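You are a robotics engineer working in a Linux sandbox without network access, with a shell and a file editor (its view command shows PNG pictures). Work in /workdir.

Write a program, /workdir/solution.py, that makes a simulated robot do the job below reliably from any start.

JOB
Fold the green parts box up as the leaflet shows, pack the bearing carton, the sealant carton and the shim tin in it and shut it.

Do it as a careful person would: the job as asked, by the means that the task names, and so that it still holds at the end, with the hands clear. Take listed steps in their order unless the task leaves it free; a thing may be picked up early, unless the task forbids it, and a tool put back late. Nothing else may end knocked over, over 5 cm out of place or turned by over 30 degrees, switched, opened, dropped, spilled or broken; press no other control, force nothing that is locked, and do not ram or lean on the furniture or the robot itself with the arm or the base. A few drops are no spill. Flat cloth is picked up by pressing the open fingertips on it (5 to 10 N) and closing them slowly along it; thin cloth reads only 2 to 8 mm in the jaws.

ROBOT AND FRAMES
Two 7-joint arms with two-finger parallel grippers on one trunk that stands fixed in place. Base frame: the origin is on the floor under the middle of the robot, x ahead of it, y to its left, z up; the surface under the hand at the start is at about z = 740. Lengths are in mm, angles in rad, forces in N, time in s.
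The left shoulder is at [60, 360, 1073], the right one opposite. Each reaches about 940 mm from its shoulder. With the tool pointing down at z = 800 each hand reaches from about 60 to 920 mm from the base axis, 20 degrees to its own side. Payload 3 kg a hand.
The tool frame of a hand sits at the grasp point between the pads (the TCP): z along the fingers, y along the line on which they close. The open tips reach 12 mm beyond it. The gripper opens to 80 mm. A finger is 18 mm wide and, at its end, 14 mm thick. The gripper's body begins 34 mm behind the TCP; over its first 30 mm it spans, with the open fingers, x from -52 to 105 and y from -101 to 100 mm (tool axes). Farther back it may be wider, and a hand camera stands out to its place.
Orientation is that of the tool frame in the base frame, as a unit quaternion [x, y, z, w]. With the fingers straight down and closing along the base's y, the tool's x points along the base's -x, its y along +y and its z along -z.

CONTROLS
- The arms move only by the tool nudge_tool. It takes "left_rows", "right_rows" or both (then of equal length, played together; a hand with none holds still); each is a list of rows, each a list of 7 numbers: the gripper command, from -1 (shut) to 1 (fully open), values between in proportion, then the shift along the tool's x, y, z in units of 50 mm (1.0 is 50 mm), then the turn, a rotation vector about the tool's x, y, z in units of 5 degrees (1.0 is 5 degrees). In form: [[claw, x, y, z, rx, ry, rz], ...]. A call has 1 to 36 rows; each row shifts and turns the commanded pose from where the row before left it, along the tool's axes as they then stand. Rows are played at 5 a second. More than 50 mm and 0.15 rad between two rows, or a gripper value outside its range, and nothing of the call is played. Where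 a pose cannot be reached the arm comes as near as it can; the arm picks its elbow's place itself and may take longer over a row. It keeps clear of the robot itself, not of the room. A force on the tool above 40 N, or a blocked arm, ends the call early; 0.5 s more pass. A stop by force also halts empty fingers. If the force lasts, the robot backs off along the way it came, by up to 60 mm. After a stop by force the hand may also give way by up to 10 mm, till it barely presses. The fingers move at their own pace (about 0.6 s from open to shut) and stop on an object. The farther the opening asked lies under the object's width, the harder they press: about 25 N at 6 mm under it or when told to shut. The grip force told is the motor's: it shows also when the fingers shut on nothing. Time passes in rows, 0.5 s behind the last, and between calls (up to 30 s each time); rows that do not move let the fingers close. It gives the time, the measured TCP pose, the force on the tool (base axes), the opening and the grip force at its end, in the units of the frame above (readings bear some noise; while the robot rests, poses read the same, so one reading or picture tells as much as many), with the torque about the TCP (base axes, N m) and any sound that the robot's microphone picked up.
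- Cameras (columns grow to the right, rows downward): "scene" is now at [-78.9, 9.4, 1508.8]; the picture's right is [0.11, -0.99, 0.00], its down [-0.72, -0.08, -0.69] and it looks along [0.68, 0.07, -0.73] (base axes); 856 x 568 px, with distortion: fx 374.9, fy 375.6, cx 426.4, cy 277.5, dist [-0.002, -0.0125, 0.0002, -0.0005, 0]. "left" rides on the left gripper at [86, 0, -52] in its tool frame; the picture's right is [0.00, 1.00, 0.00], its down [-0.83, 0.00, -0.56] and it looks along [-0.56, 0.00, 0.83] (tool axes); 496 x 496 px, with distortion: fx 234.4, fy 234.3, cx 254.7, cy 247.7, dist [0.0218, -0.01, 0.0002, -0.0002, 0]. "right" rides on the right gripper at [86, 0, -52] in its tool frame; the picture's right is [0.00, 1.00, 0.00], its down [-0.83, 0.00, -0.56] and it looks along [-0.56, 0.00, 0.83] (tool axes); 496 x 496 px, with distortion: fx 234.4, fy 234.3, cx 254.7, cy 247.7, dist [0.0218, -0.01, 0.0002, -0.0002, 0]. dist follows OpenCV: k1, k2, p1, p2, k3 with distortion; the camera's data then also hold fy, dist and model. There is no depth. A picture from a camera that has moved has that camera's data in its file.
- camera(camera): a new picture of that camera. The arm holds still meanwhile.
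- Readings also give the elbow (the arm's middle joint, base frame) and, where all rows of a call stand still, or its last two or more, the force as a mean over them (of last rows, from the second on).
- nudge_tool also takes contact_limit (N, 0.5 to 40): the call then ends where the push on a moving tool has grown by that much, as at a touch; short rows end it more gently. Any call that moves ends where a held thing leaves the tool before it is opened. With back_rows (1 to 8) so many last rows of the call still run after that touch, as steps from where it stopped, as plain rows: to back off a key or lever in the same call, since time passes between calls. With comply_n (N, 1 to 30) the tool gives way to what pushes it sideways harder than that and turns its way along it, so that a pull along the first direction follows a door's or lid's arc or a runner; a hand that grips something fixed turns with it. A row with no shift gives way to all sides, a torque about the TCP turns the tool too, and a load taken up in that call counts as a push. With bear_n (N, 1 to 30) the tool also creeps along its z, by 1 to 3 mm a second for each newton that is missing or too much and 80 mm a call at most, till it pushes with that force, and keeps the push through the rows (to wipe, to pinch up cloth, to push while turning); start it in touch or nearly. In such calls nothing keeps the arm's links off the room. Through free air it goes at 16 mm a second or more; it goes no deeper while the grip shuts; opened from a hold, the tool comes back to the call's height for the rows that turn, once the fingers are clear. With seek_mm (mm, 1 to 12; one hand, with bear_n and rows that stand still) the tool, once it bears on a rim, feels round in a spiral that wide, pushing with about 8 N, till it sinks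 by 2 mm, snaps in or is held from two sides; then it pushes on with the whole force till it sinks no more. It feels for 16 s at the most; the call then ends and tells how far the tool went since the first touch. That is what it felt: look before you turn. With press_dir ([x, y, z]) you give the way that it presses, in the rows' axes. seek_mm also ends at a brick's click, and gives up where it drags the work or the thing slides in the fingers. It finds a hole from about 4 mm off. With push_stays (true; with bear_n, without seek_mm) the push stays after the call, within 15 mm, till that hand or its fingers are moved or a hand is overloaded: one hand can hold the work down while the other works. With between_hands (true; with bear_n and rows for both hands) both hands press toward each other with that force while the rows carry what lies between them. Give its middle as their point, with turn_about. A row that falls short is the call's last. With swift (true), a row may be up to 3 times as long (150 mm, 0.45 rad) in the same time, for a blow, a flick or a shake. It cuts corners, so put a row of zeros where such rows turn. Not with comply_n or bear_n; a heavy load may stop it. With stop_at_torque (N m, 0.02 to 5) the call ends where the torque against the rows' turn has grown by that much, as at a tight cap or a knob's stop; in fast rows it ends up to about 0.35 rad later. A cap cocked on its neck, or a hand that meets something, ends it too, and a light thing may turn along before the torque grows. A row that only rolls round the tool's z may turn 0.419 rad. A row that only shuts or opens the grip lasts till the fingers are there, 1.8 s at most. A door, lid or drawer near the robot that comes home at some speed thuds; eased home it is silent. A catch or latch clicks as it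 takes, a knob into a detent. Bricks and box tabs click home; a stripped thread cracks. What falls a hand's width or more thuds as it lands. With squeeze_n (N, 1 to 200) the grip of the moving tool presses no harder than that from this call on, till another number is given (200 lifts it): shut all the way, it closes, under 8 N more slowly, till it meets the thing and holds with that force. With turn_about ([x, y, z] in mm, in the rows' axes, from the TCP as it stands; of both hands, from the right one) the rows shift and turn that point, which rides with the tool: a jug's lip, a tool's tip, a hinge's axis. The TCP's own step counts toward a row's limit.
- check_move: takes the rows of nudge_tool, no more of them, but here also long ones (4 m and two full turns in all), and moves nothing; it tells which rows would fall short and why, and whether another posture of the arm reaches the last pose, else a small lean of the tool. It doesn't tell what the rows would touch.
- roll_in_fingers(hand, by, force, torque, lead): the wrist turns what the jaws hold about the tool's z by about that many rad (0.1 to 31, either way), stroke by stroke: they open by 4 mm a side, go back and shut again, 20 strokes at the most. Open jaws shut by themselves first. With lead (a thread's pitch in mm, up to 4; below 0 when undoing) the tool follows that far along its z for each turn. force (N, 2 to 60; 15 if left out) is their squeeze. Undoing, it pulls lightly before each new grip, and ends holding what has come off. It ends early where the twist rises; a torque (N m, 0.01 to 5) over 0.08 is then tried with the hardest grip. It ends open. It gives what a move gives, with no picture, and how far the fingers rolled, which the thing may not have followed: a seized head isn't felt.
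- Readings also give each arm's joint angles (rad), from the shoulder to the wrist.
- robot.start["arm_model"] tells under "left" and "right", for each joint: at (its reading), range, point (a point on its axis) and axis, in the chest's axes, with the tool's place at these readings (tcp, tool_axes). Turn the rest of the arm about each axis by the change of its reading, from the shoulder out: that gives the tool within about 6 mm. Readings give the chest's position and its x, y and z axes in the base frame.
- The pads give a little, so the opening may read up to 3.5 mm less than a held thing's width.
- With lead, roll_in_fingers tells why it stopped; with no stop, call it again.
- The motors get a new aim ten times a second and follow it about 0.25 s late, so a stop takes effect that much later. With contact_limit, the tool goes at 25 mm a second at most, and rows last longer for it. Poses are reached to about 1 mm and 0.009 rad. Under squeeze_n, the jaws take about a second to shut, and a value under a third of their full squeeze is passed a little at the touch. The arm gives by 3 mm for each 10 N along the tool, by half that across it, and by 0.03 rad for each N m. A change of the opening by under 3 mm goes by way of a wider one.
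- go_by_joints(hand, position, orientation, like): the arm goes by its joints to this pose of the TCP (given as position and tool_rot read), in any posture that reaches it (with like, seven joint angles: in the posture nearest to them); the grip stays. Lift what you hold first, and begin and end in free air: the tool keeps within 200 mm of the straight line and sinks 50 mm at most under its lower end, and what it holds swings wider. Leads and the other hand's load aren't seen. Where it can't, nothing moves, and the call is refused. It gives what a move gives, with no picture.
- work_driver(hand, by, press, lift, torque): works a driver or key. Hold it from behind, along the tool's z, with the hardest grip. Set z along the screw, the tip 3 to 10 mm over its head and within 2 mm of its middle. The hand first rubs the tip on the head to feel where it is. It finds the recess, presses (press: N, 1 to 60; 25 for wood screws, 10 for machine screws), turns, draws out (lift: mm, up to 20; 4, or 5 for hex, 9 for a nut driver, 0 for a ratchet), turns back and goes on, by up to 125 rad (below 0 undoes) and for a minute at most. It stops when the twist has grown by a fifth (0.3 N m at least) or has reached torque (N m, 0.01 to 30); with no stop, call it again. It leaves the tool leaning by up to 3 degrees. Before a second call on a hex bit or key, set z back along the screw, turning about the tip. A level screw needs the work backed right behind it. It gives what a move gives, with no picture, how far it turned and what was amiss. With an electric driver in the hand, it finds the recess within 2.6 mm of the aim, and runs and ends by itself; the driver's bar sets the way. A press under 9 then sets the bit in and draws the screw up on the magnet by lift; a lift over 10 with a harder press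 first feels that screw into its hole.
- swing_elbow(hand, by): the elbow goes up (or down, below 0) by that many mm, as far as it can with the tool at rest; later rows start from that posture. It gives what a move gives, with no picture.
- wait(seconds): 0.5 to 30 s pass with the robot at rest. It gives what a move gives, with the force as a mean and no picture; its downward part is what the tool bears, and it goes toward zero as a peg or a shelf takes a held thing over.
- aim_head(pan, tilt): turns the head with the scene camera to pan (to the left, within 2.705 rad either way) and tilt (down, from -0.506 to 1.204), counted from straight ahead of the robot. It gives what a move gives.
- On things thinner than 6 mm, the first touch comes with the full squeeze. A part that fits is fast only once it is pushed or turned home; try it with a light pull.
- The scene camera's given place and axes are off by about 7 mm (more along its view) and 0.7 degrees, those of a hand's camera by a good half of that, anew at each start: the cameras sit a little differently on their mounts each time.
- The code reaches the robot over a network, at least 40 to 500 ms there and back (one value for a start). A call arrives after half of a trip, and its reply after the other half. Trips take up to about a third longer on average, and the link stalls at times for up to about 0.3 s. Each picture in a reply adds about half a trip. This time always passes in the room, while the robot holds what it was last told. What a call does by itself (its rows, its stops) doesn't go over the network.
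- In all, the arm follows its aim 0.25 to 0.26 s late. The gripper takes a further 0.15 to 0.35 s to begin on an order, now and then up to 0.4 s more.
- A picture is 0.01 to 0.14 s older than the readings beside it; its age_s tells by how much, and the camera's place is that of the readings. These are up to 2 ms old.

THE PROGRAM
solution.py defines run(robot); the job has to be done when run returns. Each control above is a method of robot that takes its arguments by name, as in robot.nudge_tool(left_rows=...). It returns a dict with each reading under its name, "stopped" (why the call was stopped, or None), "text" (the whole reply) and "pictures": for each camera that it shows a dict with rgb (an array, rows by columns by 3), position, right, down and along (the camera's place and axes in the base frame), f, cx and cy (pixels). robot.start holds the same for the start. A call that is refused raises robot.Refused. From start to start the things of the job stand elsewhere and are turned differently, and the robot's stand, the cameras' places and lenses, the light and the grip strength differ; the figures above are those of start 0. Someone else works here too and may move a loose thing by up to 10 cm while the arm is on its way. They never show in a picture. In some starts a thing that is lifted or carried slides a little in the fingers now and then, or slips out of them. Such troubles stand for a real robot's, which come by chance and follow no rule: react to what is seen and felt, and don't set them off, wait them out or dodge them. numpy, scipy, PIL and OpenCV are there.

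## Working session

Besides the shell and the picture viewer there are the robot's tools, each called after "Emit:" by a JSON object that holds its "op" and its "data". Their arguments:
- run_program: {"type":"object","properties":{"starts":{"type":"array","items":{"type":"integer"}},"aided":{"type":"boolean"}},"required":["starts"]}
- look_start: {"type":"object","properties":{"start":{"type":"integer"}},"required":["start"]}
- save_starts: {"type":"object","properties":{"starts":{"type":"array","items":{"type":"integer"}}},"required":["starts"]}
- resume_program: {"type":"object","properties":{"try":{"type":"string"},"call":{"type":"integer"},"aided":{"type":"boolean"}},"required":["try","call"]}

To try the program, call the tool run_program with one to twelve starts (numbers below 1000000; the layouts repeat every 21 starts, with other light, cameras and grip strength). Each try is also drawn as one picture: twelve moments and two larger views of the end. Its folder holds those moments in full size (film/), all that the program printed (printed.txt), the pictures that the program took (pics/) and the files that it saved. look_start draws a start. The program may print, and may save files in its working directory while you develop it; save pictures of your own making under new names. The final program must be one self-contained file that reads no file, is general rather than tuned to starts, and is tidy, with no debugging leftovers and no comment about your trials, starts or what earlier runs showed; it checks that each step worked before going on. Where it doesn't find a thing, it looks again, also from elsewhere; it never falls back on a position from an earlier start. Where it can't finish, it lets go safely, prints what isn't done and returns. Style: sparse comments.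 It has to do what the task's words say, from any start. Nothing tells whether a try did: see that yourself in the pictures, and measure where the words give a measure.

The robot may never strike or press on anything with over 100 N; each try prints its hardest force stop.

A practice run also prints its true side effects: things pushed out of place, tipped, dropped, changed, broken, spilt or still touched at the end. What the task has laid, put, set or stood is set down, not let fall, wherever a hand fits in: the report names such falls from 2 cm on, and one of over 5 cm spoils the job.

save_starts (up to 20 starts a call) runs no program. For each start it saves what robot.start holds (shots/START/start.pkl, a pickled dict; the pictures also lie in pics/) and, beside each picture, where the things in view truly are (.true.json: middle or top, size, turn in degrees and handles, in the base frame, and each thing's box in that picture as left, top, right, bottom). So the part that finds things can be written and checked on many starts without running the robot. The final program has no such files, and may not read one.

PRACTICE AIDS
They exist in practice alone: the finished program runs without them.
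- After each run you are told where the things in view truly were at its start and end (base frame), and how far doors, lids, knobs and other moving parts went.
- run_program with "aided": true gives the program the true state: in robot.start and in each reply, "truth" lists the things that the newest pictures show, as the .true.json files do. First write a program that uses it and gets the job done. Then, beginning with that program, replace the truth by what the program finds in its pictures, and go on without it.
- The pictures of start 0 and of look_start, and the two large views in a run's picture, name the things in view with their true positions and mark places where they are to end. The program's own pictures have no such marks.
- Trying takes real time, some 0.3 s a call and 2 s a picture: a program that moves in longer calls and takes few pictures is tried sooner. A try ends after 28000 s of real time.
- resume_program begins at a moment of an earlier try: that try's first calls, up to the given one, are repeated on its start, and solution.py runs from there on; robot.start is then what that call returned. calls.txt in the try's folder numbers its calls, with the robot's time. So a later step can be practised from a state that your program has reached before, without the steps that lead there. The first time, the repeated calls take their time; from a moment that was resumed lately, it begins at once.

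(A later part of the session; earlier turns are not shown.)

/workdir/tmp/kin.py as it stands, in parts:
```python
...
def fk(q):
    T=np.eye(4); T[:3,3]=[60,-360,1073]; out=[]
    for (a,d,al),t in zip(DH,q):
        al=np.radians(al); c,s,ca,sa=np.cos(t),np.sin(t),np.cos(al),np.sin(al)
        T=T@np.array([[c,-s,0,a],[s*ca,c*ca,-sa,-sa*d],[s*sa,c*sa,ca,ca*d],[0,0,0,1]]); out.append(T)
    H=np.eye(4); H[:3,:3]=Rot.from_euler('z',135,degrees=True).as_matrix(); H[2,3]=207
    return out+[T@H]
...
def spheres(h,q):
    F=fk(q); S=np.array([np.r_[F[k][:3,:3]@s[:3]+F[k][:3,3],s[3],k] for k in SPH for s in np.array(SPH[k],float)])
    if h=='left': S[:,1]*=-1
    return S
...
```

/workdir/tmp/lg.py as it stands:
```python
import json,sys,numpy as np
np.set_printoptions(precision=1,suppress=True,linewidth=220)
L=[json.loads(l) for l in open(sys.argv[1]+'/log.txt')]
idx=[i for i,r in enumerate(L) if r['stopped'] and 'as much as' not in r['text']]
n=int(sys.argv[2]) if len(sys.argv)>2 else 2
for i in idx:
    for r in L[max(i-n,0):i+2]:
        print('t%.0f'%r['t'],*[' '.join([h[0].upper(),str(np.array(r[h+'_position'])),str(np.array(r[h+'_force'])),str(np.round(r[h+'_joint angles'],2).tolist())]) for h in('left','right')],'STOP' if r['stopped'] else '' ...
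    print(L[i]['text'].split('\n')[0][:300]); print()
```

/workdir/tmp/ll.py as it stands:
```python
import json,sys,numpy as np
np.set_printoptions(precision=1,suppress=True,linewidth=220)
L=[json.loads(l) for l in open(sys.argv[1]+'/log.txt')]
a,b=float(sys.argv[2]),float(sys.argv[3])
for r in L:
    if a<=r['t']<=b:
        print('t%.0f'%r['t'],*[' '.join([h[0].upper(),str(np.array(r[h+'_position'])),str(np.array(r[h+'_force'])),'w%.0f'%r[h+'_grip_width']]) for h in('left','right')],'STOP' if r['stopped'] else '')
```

```bash
cd /workdir; head -24 runs/034_start10/printed.txt; python3 tmp/lg.py runs/034_start10 1 | cut -c1-260 | head -60
```

```text
move sealant carton right [827.8  -4.5 759.3] (np.float64(-14.0), array([-27.2,   6.8])) [ 609.5 -276.2  759.3]
move sealant carton right [772.8 -48.1 760.5] (np.float64(-13.000000000000014), array([-0., -0.])) [ 615.1 -255.2  760.5]
  down True [0.8 1.1 0.3] [ 0.  -0.3 -0.8]
  squeeze [0.  2.1 0.4] [ 0.5 -2.2  0.3]
  carried [0.1 3.9 0.6] [ 0.2 -1.1  1.5]
carried 641 129 742 -2.0  
  hold [-2.9 -0.1 28. ]
  prise [-5.3 -1.5 -1.4] [-0.1 -1.4 -2.2]
  heave [-6.2 -1.5 -0.4] [-2.7 -0.4 -0.6] 643 129 741 -1.0  LS=49.5
  top [-1.2 -0.1 11.9] 645 127 741 2.0  LS=147.5 LFE=-29.4 LBE=-30.7
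side 643 127 741 2.0  LS=87.3 LFE=-14.0 LBE=-14.7
  hold [-4.  -3.4 28.3]
  prise [ 4.  -1.3 -2.8] [-0.4  0.9  0.6]
  heave [ 4.4 -0.8 -1.5] [-1.6  1.1 -0.2] 642 128 741 2.0  RS=56.5 LS=87.3 LFE=-14.0 LBE=-14.7
  top [ 0.7 -3.8 12.7] 641 129 741 3.0  RS=147.4 RBE=-29.6 LS=87.3 LFE=-14.0 RFE=-30.4 LBE=-14.7
side 640 128 741 3.0  RS=87.3 LS=87.3 LFE=-14.0 RBE=-14.1 RFE=-14.4 LBE=-14.6
  hold [-4.8 -1.7 24.3]
  ear [-0.8  0.2  0.1] 636 128 742 4.0  RBE=149.0 RS=86.2 RFE=-14.4 LFE=-14.0 LS=87.2 LBE=-14.6
  ear [1.1 0.2 0. ] 636 128 742 4.0  LBE=139.1 LS=88.1 RBE=86.8 RFE=-14.4 LFE=-13.9 RS=84.2
ears 636 128 742 4.0  LBE=80.9 LFE=-13.9 RFE=-14.4 RBE=86.8 LS=86.5
  hold [-3.1  1.2 24.2]
  ear [-0.1  0.7  0.2] 636 128 741 4.0  RFE=143.6 RBE=86.8 LBE=80.9 RS=87.2
  ear [-0.  -0.5  0.7] 636 127 741 4.0  LFE=143.4 RBE=86.8 LBE=80.8 LS=87.0 RFE=83.5
ears 637 128 742 4.0  LFE=83.4 LBE=80.8 RBE=86.8 LS=87.9 RS=87.9
t354 L [623.9 254.4 837.6] [ 0.  -0.3 -0.4] [-0.11, 0.45, 0.26, 2.17, 0.18, 0.5, -1.51] R [646.9  34.7 776.1] [0.  0.2 1.9] [0.43, 0.9, 0.19, 1.5, -0.22, 0.75, 0.62] 
t356 L [623.9 254.4 837.6] [0.3 0.2 0.4] [-0.11, 0.45, 0.26, 2.17, 0.18, 0.5, -1.51] R [646.4  34.5 772.2] [0.  0.9 1.2] [0.43, 0.91, 0.19, 1.5, -0.22, 0.75, 0.63] STOP
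t358 L [623.9 254.4 837.6] [0.1 0.  0.1] [-0.11, 0.45, 0.26, 2.17, 0.18, 0.5, -1.51] R [646.3  34.6 772.4] [-0.4 -0.3 -0.3] [0.43, 0.91, 0.19, 1.5, -0.22, 0.75, 0.63] 
t: 356.1

t543 L [641.8 355.1 843.7] [-0.4 -0.4 -0.3] [-0.43, 0.49, 0.4, 2.1, 0.05, 0.6, -1.65] R [644.5 185.7 832.8] [-0.5  0.7 -1.3] [0.46, 1.04, 0.37, 1.21, -0.04, 0.72, 0.62] 
t548 L [641.8 355.6 843.4] [ 0.3 -0.1  0. ] [-0.43, 0.49, 0.4, 2.1, 0.05, 0.6, -1.65] R [ 656.7 -110.3  802.9] [ 0.  -0.4  3.8] [0.23, 0.69, 0.18, 1.82, -0.19, 0.66, 0.48] STOP
t550 L [641.9 355.3 843.4] [ 0.3 -0.1  1. ] [-0.43, 0.49, 0.4, 2.1, 0.05, 0.6, -1.65] R [ 656.7 -110.1  803.7] [ 0.2 -0.3  1.1] [0.23, 0.69, 0.18, 1.81, -0.18, 0.67, 0.47] 
t: 547.6

t594 L [638.2 299.5 970.6] [-0.4 -0.1 -0.4] [0.26, 0.25, -0.09, 2.02, -0.34, 0.96, 0.38] R [644.1  15.1 757.4] [-1.3 -2.5 24.7] [0.11, 0.93, 0.46, 1.71, -0.38, 0.41, -0.87] 
t599 L [639.6 462.  781.1] [-0.6  0.7  4.2] [-0.32, 0.7, 0.01, 1.86, 0.73, 0.94, -0.86] R [644.4  14.5 758.1] [0.4 1.  0.6] [0.11, 0.93, 0.46, 1.72, -0.38, 0.4, -0.87] STOP
t600 L [639.6 459.8 780.9] [-1.6 -1.5  1.7] [-0.31, 0.69, 0.01, 1.86, 0.74, 0.93, -0.85] R [643.9  15.  757.9] [ 0.5 -0.5  0.2] [0.11, 0.93, 0.46, 1.71, -0.38, 0.41, -0.87] STOP
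t: 598.9
```

View /workdir/runs/034_start10/film.png

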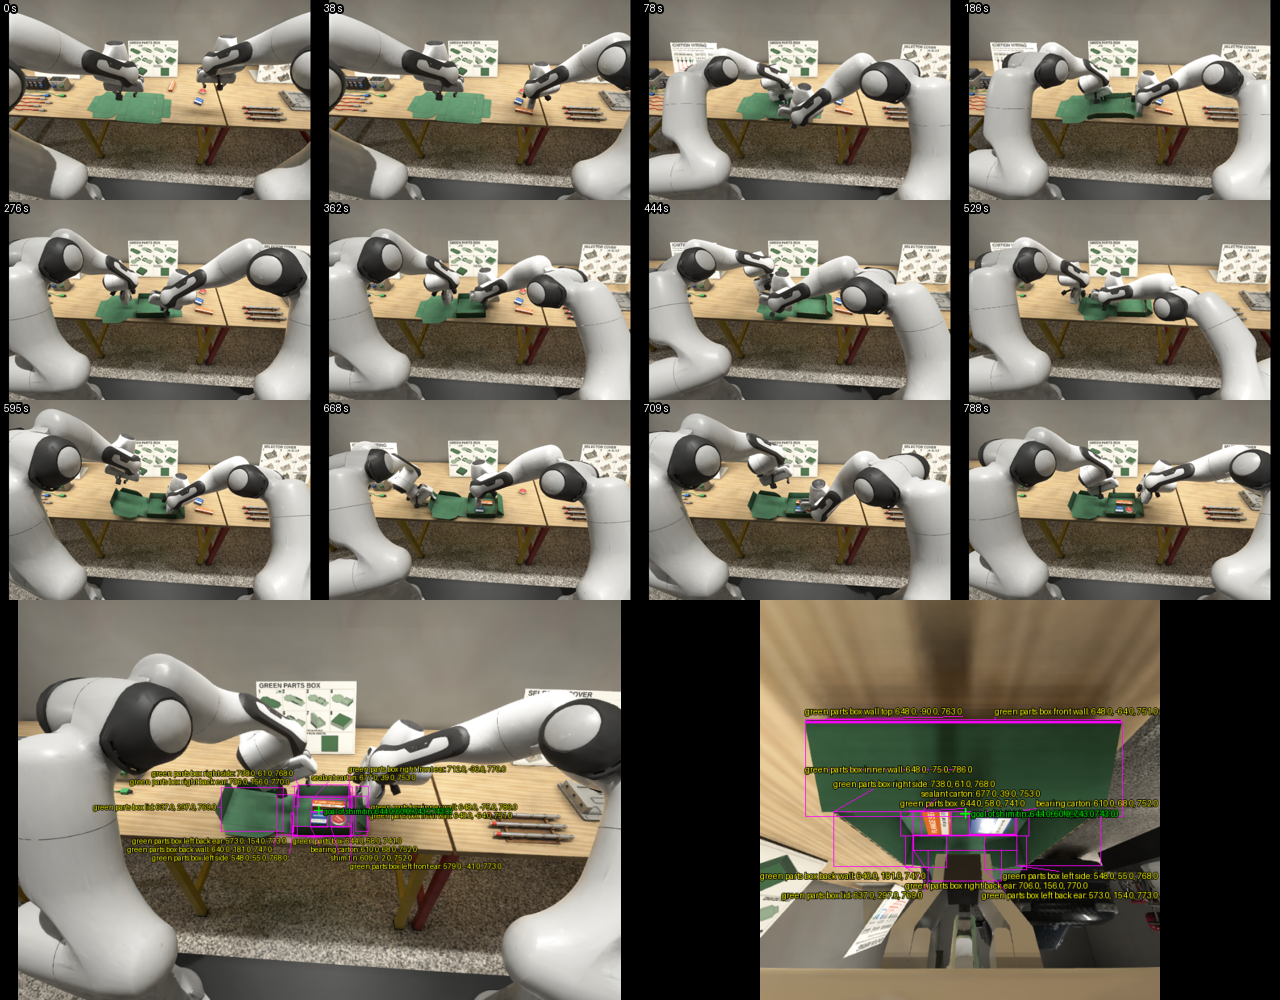

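```bash
cd /workdir; sed -n 25,36p runs/034_start10/printed.txt; python3 tmp/ll.py runs/034_start10 335 402; echo; cat runs/029_start10/printed.txt; python3 tmp/ll.py runs/029_start10 300 340
```

```text
  hold [-4.8  1.5 22.4]
  prise [-1.4 -3.5 -0.6] [-1.7 -4.5  0.1]
  heave [-1.3 -1.1 -0.6] [  0.8 -15.1   0.6] 638 128 741 5.0  IW=7.3 WT=8.3 RBE=86.8 LBE=80.8 FW=37.1 LS=87.9 RS=87.8 LFE=83.4 RFE=83.5
  top [ 2.  -0.   3.8] 638 128 741 5.0  IW=16.4 WT=36.2 RBE=86.7 FW=82.0 LBE=80.8 LFE=88.5 RFE=88.5 LS=85.6 RS=85.7
front 638 128 741 5.0  IW=6.5 WT=17.2 RBE=86.7 LBE=80.8 LS=85.6 RS=85.7 FW=40.6 LFE=83.4 RFE=83.6
  hold [-3.1 -1.1 23.8]
  ! stopped in row 2 (right hand): the held thing left the tool; the commanded pose is now the measured one
  pinched 9.3
  pressed [-8.2 -6.3 28.6] 9.9 638 130 742 5.0  FW=90.0 IW=105.9 WT=73.1 RFE=89.6 LFE=89.6 LBE=80.1 RBE=86.0 RS=88.5 LS=88.5
rolled 636 127 742 5.0  WT=71.7 IW=107.2 LBE=80.1 FW=89.8 RBE=86.0 RFE=89.6 LFE=89.6 RS=88.6 LS=88.6
  ! right hand out of reach, approached as far as the arm can: row 9 (row 9: the arm would meet the other arm; short by 17.0 mm and 0.0 rad)
  hold [-0.4 -1.  27.1]
t337 L [625.  252.8 756.5] [-3.  -1.4 23.8] w0 R [ 659.5 -109.2  851. ] [-0.5 -0.2 -0.1] w64 
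t342 L [625.  252.8 756.5] [-3.4 -1.9 24.6] w0 R [647.1  22.2 835.2] [-0.2 -4.4  2.2] w63 
t344 L [625.  252.9 756.5] [-2.1 -0.8 24.2] w0 R [646.2  39.7 811.7] [ 1.7 -3.3  4. ] w63 
t346 L [625.  252.9 756.5] [-3.1 -1.9 23.8] w0 R [646.3  36.9 784.5] [-0.8  0.7  5.5] w63 
t348 L [623.7 254.6 837.6] [-0.9  0.8 -0.3] w0 R [646.3  35.6 781.3] [-0.6  0.8  2.9] w63 
t349 L [623.9 254.4 837.6] [-0.8  0.  -0.1] w0 R [646.3  35.4 777.9] [0.6 1.2 1.5] w44 
t351 L [623.9 254.4 837.6] [-0.3 -0.4  0.1] w0 R [646.3  35.4 778. ] [0.7 0.8 2. ] w44 
t353 L [623.9 254.4 837.7] [ 0.  -0.7 -0.2] w0 R [646.9  34.8 776.2] [ 0.5 -0.7  3.1] w28 
t354 L [623.9 254.4 837.6] [ 0.  -0.3 -0.4] w0 R [646.9  34.7 776.1] [0.  0.2 1.9] w28 
t356 L [623.9 254.4 837.6] [0.3 0.2 0.4] w0 R [646.4  34.5 772.2] [0.  0.9 1.2] w13 STOP
t358 L [623.9 254.4 837.6] [0.1 0.  0.1] w0 R [646.3  34.6 772.4] [-0.4 -0.3 -0.3] w13 
t360 L [623.9 254.4 837.7] [-1.1 -0.3  0.1] w0 R [646.6  35.8 770.5] [-0.5 -0.8  2.7] w17 
t362 L [623.9 254.4 837.7] [-0.7 -0.6 -0.1] w0 R [646.6  35.5 770. ] [-0.6 -1.2  1.8] w9 
t363 L [623.9 254.4 837.6] [-0.5  0.   0.8] w0 R [646.6  35.5 770.2] [-0.2 -0.7  2.2] w9 
t365 L [623.8 254.3 837.8] [ 0.8 -0.1  0.4] w0 R [647.5  36.3 764.9] [ 0.5 -1.8  7.9] w9 
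t368 L [623.6 254.3 838.4] [ 0.3  0.2 -0.4] w0 R [647.9  37.  763.5] [-7.6 -7.  28.6] w10 
t371 L [624.  254.3 837.9] [ 0.6 -0.2 -1.3] w0 R [645.5  35.5 766. ] [-0.2 -0.4 -0.1] w10 
t373 L [623.9 254.2 837.9] [ 0.7 -0.2 -0.5] w0 R [645.6  35.3 766.5] [0.9 0.1 0.7] w59 
t375 L [624.1 254.3 837.7] [-0.3  0.3 -0.4] w0 R [646.1  36.2 866.8] [-0.7  1.1  0.3] w59 
t379 L [623.7 254.3 838. ] [ 0.4 -0.3 -0.3] w0 R [645.6  34.8 775.4] [ 0.7 -0.2  1.6] w35 
t381 L [623.9 254.3 837.9] [ 0.2  0.5 -0.5] w0 R [645.8  34.1 774.6] [ 0.7 -0.8  0.6] w9 
t382 L [623.9 254.3 837.9] [-1.  -0.1 -0.1] w0 R [645.8  34.  774.6] [-0.3 -0.1  0.1] w9 
t386 L [623.9 254.3 838. ] [ 0.1  0.2 -0.3] w0 R [ 635.7 -124.8  774.4] [1.8 0.2 2.7] w9 
t388 L [623.9 254.3 837.9] [ 0.   0.6 -0.2] w0 R [ 635.5 -124.4  774.1] [ 0.2 -0.2 -0.6] w50 
t389 L [624.1 254.2 837.8] [ 0.5  0.4 -0.4] w0 R [ 635.6 -124.8  853.1] [-0.3 -0.3 -0.5] w50 
t392 L [623.7 254.6 837.7] [0.2 0.2 0.7] w0 R [511.7 120.6 852.2] [-1.5  1.3 -0.6] w0 
t397 L [689.4 254.2 769.2] [-1.2  0.   0.9] w0 R [511.4 120.5 852.2] [-0.1  0.6 -0.3] w0 
t398 L [689.2 254.2 760.5] [-0.1  0.5  0. ] w0 R [511.5 120.7 852.1] [ 0.3  1.  -0.2] w0 
t401 L [689.  254.3 757.5] [-0.5 -1.  27.1] w0 R [511.2 120.7 852.2] [-0.2 -0.4 -0.4] w0 

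  ! stopped in row 3 (right hand): the held thing left the tool; the commanded pose is now the measured one
  ! stopped in row 4 (right hand): the held thing left the tool; the commanded pose is now the measured one
shut 17.3 [ 0.5 -0.6  0.7] 9.2 6.7 [90.5, 59.1, 119.9, 87.9, 90.0] s 6.71 z 3.99
9 13.7 [-0.1  0.6  6.7] 9.1 6.2 [90.5, 60.2, 119.3, 87.9, 90.0] s 6.31 z 3.88
3 12.2 [-3.4 -2.5 15.6] 9.1 6.6 [90.5, 60.8, 118.7, 88.0, 90.0] s 6.34 z 3.82
0 12.2 [-6.4 -3.9 21.8] 9.2 6.5 [90.3, 62.8, 116.9, 88.0, 89.9] s 6.25 z 3.63
-3 11.7 [-5.9 -3.3 25.6] 9.2 7.0 [90.1, 67.5, 112.4, 88.2, 89.7] s 6.29 z 3.15
-5 10.6 [-8.4 -6.3 27.7] 9.9 8.3 [89.7, 78.5, 101.4, 88.7, 89.6] s 6.66 z 1.97
  ! heard: click, click
tight 10.3 [-5.9 -4.9 23.5] 9.0 24.5 [89.6, 80.3, 100.1, 88.7, 89.6] s 6.23 z 1.77
loose 10.3 [-4.1 -4.2 26.3] 9.0 24.5 [89.6, 80.4, 100.1, 88.8, 89.6] s 6.13 z 1.76
14 13.8 [0.2 0.8 0.1] 9.0 23.9 [89.6, 80.4, 100.0, 88.8, 89.6] s 6.23 z 1.76
rolled 637 125 742 3.0  WT=79.1 IW=100.0 FW=89.6 RBE=83.2 LBE=81.5 LFE=89.6 RFE=89.6 LS=88.8 RS=88.8
t300 L [630.7 254.1 839. ] [-0.6  0.5 -0.3] w0 R [641.9  31.9 775.7] [0.2 0.5 1.6] w44 
t302 L [630.7 254.2 839. ] [ 1.4 -0.1  0.3] w0 R [642.3  32.8 774. ] [ 0.1 -0.6  0.2] w28 STOP
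t304 L [630.8 254.1 839.1] [-1.  -0.3  0.3] w0 R [643.4  32.8 771.9] [-0.4 -0.3  0.3] w13 STOP
t307 L [630.7 254.2 839.1] [ 0.2 -0.2 -0.1] w0 R [643.5  33.9 770.1] [ 0.8 -1.4  2. ] w10 
t313 L [630.7 254.2 839.1] [-0.6 -0.5 -1.2] w0 R [643.7  33.7 766.2] [-0.1  0.6  6.7] w9 
t316 L [630.4 254.2 839.3] [-0.2 -0.1 -0.4] w0 R [643.8  33.7 764.7] [-3.3 -2.7 15.6] w9 
t318 L [630.3 254.1 839.4] [0.3 0.3 0.1] w0 R [644.8  34.1 764.7] [-6.2 -4.2 21.8] w9 
t320 L [630.3 254.1 839.5] [-0.5  0.3  0.2] w0 R [645.   34.  764.2] [-5.7 -3.6 25.6] w9 
t321 L [630.2 254.1 839.6] [-0.6  0.8  0.2] w0 R [645.3  34.1 763.1] [-8.1 -6.7 27.7] w10 
t324 L [630.3 254.1 839.5] [ 0.8  0.1 -0.9] w0 R [645.5  34.1 762.8] [-5.6 -5.2 23.5] w9 
t326 L [630.3 254.1 839.5] [-0.4  0.2  0. ] w0 R [645.6  34.2 762.8] [-6.5 -5.5 25.2] w9 
t331 L [630.8 254.2 839. ] [ 0.3  0.2 -0.8] w0 R [642.4  32.5 766.3] [0.2 0.8 0.1] w9 
t334 L [630.8 254.2 839. ] [-0.6  0.2 -0.1] w0 R [642.8  32.2 766.3] [0.2 0.1 0.5] w70 
t336 L [630.9 254.2 838.9] [ 0.4 -0.1 -0.3] w0 R [641.2  33.8 866.2] [-0.4 -0.6 -1.2] w70 
```

```bash
cd /workdir
cat > tmp/gap.py <<'E'
import sys,json; sys.path[:0]=['.','tmp']
import numpy as np
from kin import *
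np.set_printoptions(precision=2,suppress=True,linewidth=200)
def conv(h,q):
    q=np.array(q,float); s=-1 if h=='left' else 1
    return np.array([s*q[0],q[1],s*q[2],-q[3],s*q[4],np.pi-q[5],s*q[6]+np.pi/4])
def gap(r):
    a,b=[spheres(h,conv(h,r[h+'_joint angles'])) for h in('left','right')]
    D=np.linalg.norm(a[:,None,:3]-b[None,:,:3],axis=2)-a[:,None,3]-b[None,:,3]
    i,j=np.unravel_index(D.argmin(),D.shape); return D.min(),int(a[i,4]+1),int(b[j,4]+1)
if __name__=='__main__':
    L=[json.loads(l) for l in open(sys.argv[1]+'/log.txt')]
    r=L[5]
    for h in('left','right'):
        T=fk(conv(h,r[h+'_joint angles']))[-1]; print(T[:3,3],r[h+'_position'],T[:3,0],Rot.from_quat(r[h+'_tool_rot']).apply([1,0,0]))
    for r in L:
        g=gap(r)
        if g[0]<float(sys.argv[2]) or 'other arm' in r['text']: print('t%.0f'%r['t'],'%.0f %d-%d'%g,np.array(r['left_position']).round(),np.array(r['right_position']).round(),r['left_joint angles'][2],r['right_joint angles'][2],'MEET' if 'other arm' in r['text'] else '')
E
python3 tmp/gap.py runs/034_start10 30;  python3 tmp/gap.py runs/030_start10 30
```

```text
[ 495.82 -484.9   988.07] [495.9, 234.5, 988.7] [-1. -0.  0.] [-1.  0.  0.]
[774.21 -47.76 760.12] [774.2, -47.0, 760.3] [-0.98  0.22 -0.  ] [-0.98  0.22 -0.  ]
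t44 -8 8-8 [668. 595. 765.] [647. -28. 767.] 0.11 0.216 
t45 -5 8-8 [668. 594. 757.] [646. -29. 758.] 0.112 0.216 
t47 -9 8-8 [668. 583. 756.] [647. -18. 755.] 0.106 0.208 
t57 -15 5-6 [664. 522. 850.] [478.  76. 850.] 0.063 0.232 
t392 96 5-8 [624. 255. 838.] [512. 121. 852.] 0.265 0.237 MEET
t403 7 5-6 [689. 254. 758.] [504. 222. 760.] 0.543 0.187 
t404 11 5-6 [689. 254. 758.] [505. 221. 755.] 0.543 0.187 
t406 8 5-6 [689. 254. 758.] [510. 221. 752.] 0.543 0.185 
t422 20 5-8 [689. 254. 758.] [585. 213. 782.] 0.543 0.319 
t427 28 5-8 [689. 254. 758.] [589. 209. 767.] 0.543 0.309 
t480 29 5-8 [712. 273. 769.] [603. 211. 757.] 0.565 0.223 
t501 4 8-8 [639. 387. 851.] [600. 208. 834.] 0.192 0.243 
t503 1 8-8 [638. 387. 851.] [647. 189. 766.] 0.192 0.363 
t504 6 8-8 [638. 387. 851.] [647. 187. 760.] 0.192 0.361 
t507 8 8-8 [638. 387. 851.] [647. 187. 756.] 0.192 0.358 
t510 -22 8-8 [638. 380. 760.] [647. 187. 756.] 0.136 0.358 
t511 -18 8-8 [638. 379. 754.] [647. 187. 756.] 0.133 0.358 
t512 -15 8-8 [639. 374. 753.] [647. 187. 756.] 0.131 0.358 
t520 -16 8-8 [644. 364. 777.] [648. 187. 756.] 0.202 0.356 
t522 -18 8-8 [644. 372. 758.] [648. 187. 756.] 0.18 0.356 
t523 -19 8-8 [644. 372. 758.] [648. 187. 756.] 0.178 0.356 
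t529 -13 8-8 [644. 358. 783.] [648. 187. 756.] 0.194 0.356 
t532 15 8-8 [642. 318. 784.] [648. 187. 756.] 0.356 0.356 
t539 -14 8-8 [640. 355. 775.] [648. 187. 756.] 0.351 0.356 
t541 -5 8-8 [641. 355. 843.] [648. 187. 756.] 0.401 0.356 
t543 -10 8-8 [642. 355. 844.] [644. 186. 833.] 0.401 0.372 
t637 9 6-7 [638. 414. 789.] [679.  36. 825.] 0.059 0.414 
t638 6 6-6 [638. 414. 789.] [680.  37. 776.] 0.059 0.386 
t641 6 6-6 [638. 414. 789.] [680.  37. 763.] 0.059 0.379 
t643 6 6-6 [638. 414. 789.] [680.  37. 763.] 0.059 0.379 
t644 10 6-7 [638. 414. 789.] [681.  37. 839.] 0.059 0.412 
t659 -24 6-7 [638. 414. 789.] [607.  67. 823.] 0.059 0.408 
t661 -27 6-6 [638. 414. 789.] [610.  67. 776.] 0.059 0.377 
t664 -28 6-6 [638. 414. 789.] [610.  67. 762.] 0.059 0.368 
t666 -28 6-6 [638. 414. 789.] [610.  67. 762.] 0.059 0.368 
t668 -24 6-7 [638. 414. 789.] [611.  67. 838.] 0.059 0.412 
[ 630.07 -465.52  838.53] [630.7, 254.0, 839.1] [-0.05  0.98 -0.21] [-0.05  0.98 -0.21]
[ 642.46 -134.82  855.72] [642.4, -134.9, 856.1] [-1.  0. -0.] [-1.  0. -0.]
t365 16 5-6 [675. 268. 757.] [491. 205. 761.] 0.546 0.143 
t366 19 5-6 [675. 268. 757.] [491. 206. 754.] 0.546 0.141 
t368 15 5-6 [675. 268. 757.] [498. 206. 752.] 0.546 0.14 
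t388 29 5-8 [675. 268. 757.] [577. 184. 780.] 0.546 0.3 
t461 10 8-8 [613. 355. 850.] [606. 168. 834.] 0.202 0.316 
```

```bash
cd /workdir; ls; wc -l src/*; cat src/a_core.py
```

```text
__pycache__
build.sh
pics
runs
shots
solution.py
src
start0
tmp
  182 src/a_core.py
  326 src/c_fold.py
  139 src/d_pack.py
   12 src/m_full.txt
   35 src/m_main.py
   34 src/z_dbg.py
  728 total
from itertools import product

import cv2
import numpy as np
from scipy.optimize import least_squares
from scipy.spatial.transform import Rotation as Rot

TABLE = 740.0
TIP = 12.5
HANDS = ('left', 'right')
SHOULDER = {'left': np.array([60.0, 360.0]), 'right': np.array([60.0, -360.0])}
YAW_MID = {'left': -65.0, 'right': 65.0}
DOWN = Rot.from_quat([0, 1, 0, 0])
UP = np.array([0.0, 0.0, 1.0])


class Trouble(Exception):
    pass


def vec(*a):
    return np.array(a, float)


def turn(axis, deg):
    return Rot.from_rotvec(np.radians(deg) * np.asarray(axis, float))


def wrap(deg, mid=0.0, span=360.0):
    return (deg - mid + span / 2) % span - span / 2 + mid


def cosd(deg):
    return np.cos(np.radians(deg))


def sind(deg):
    return np.sin(np.radians(deg))


def attitude(yaw, lean=(0, 0)):
    """Fingers down, turned by yaw, with the wrist leant toward the level vector lean (degrees)."""
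    return turn((-lean[1], lean[0], 0), 1) * turn(UP, yaw) * DOWN


def yaw_and_lean(hand, R):
    back = -R.apply(UP)
    side = np.hypot(back[0], back[1])
    lean = back[:2] / max(side, 1e-9) * np.degrees(np.arctan2(side, back[2]))
    x = (attitude(0, lean) * DOWN.inv()).inv().apply(-R.apply([1, 0, 0]))
    return wrap(np.degrees(np.arctan2(x[1], x[0])), YAW_MID[hand]), lean


def tip_drop(R, width=0):
    """How far the lowest corner of the fingers lies under the TCP."""
    return max(-R.apply([x, y, TIP])[2] for x in (-9, 9) for y in (-width / 2 - 14, width / 2 + 14))


class Frame:
    """Level frame on the table. For the box: u across, v toward the lid, origin under the floor's middle."""

    def __init__(self, x, y, yaw):
        self.origin = vec(x, y, TABLE)
        self.yaw = yaw
        self.R = turn(UP, yaw)

    def point(self, u, v, z=0):
        return self.origin + self.R.apply([u, v, z])

    def way(self, u, v, z=0):
        return self.R.apply([u, v, z])

    def local(self, p):
        return self.R.inv().apply(p - self.origin)

    def tool(self, yaw, lean_u=0, lean_v=0):
        return self.R * attitude(yaw, (lean_u, lean_v))


class Arms:
    """Moves the hands through poses given in the base frame."""

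    def __init__(self, robot):
        self.robot = robot
        self.reply = robot.start
        self.width = {h: float(np.clip(self.opening(h), 0, 80)) for h in HANDS}
        self.aim = {h: self.pose(h) for h in HANDS}
        self.readings = {h: 1 for h in HANDS}

    def pose(self, hand):
        return vec(*self.reply[hand + '_position']), Rot.from_quat(self.reply[hand + '_tool_rot'])

    def force(self, hand):
        return vec(*self.reply[hand + '_force'])

    def opening(self, hand):
        return self.reply[hand + '_grip_width']

    def play(self, paths, step=40, press=None, free=False, **options):
        """paths: for each hand equally many (position, orientation[, opening]). True if all was played."""
        rows = {h: [] for h in paths}
        trail = {h: [self.aim[h]] for h in paths}
        for goals in zip(*paths.values()):
            n = 1
            for h, (p, R, *_) in zip(paths, goals):
                p0, R0 = trail[h][-1]
                n = max(n, np.linalg.norm(p - p0) / step - 1e-6, (R0.inv() * R).magnitude() / 0.14)
            n = int(np.ceil(n))
            for h, (p, R, *width) in zip(paths, goals):
                p0, R0 = trail[h][-1]
                if width:
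                    self.width[h] = width[0]
                spin = (R0.inv() * R).as_rotvec() / n
                for i in range(1, n + 1):
                    shift = trail[h][-1][1].inv().apply((p - p0) / n)
                    rows[h].append([float(x) for x in (self.width[h] / 40 - 1, *shift / 50, *np.degrees(spin) / 5)])
                    trail[h].append((p0 + (p - p0) * i / n, R0 * Rot.from_rotvec(spin * i)))
        first = next(iter(paths))
        if press is not None:
            options['press_dir'] = self.aim[first][1].inv().apply(press).tolist()
        for i in range(0, len(rows[first]), 36):
            self.reply = self.robot.nudge_tool(**{h + '_rows': rows[h][i:i + 36] for h in paths}, **options)
            text = self.reply['text']
            NOTE(self)
            cut = bool(self.reply['stopped']) or 'out of reach' in text
            for h in paths:
                self.aim[h] = trail[h][min(i + 36, len(rows[h]))]
                if cut and 'as much as was asked' not in text:
                    self.aim[h], self.readings[h] = self.pose(h), 0
                elif cut or 'bear_n' in options:
                    self.aim[h], self.readings[h] = (self.pose(h)[0], self.aim[h][1]), 0
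                elif free and np.linalg.norm(self.force(h)) < 2.5:
                    self.resync(h)
            if cut:
                return False
        return True

    def resync(self, hand):
        """In free air the readings scatter about the commanded pose, so their mean is taken for it."""
        self.readings[hand] = min(self.readings[hand] + 1, 4)
        (p, R), (p1, R1), k = self.aim[hand], self.pose(hand), 1 / self.readings[hand]
        self.aim[hand] = (p + k * (p1 - p), R * Rot.from_rotvec(k * (R.inv() * R1).as_rotvec()))

    def go(self, hand, p, R=None, width=None, **options):
        R = self.aim[hand][1] if R is None else R
        return self.play({hand: [(p, R, self.width[hand] if width is None else width)]}, **options)

    def shift(self, hand, d, **options):
        return self.go(hand, self.aim[hand][0] + d, **options)

    def stay(self, hand, rows=3, width=None, **options):
        return self.play({hand: [(*self.aim[hand], self.width[hand] if width is None else width)] * rows}, **options)

    def grip(self, hand, width, squeeze=200):
        """Set the fingers and wait till they stand still."""
        for _ in range(6):
            before = self.opening(hand)
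            self.stay(hand, 4, width, squeeze_n=squeeze)
            now = self.opening(hand)
            if abs(now - width) < 1.5 or abs(now - before) < 0.5:
                break
        return now

    def wait(self, seconds):
        self.reply = self.robot.wait(seconds=seconds)

    def flight(self, hand, p, R, width, over):
        p0, R0 = self.aim[hand]
        a, b = (vec(q[0], q[1], max(q[2], TABLE + TIP + over)) for q in (p0, p))
        (yaw0, lean0), (yaw1, lean1) = yaw_and_lean(hand, R0), yaw_and_lean(hand, R)
        path = [(a, R0, self.width[hand])]
        for t in (1 / 3, 2 / 3, 1):
            path.append((a + t * (b - a), attitude(yaw0 + t * (yaw1 - yaw0), lean0 + t * (lean1 - lean0)), width))
        return path + [(p, R, width)]

    def fly(self, goals, over=95, **options):
        """Up, across and down to the goals (position, orientation, opening) of one hand or both."""
        return self.play({h: self.flight(h, *goal, over) for h, goal in goals.items()}, free=True, **options)

    def touch(self, hand, d, force=3):
        """Creep along d; True if something was met."""
        return not self.shift(hand, d, step=1.5, contact_limit=force)
```

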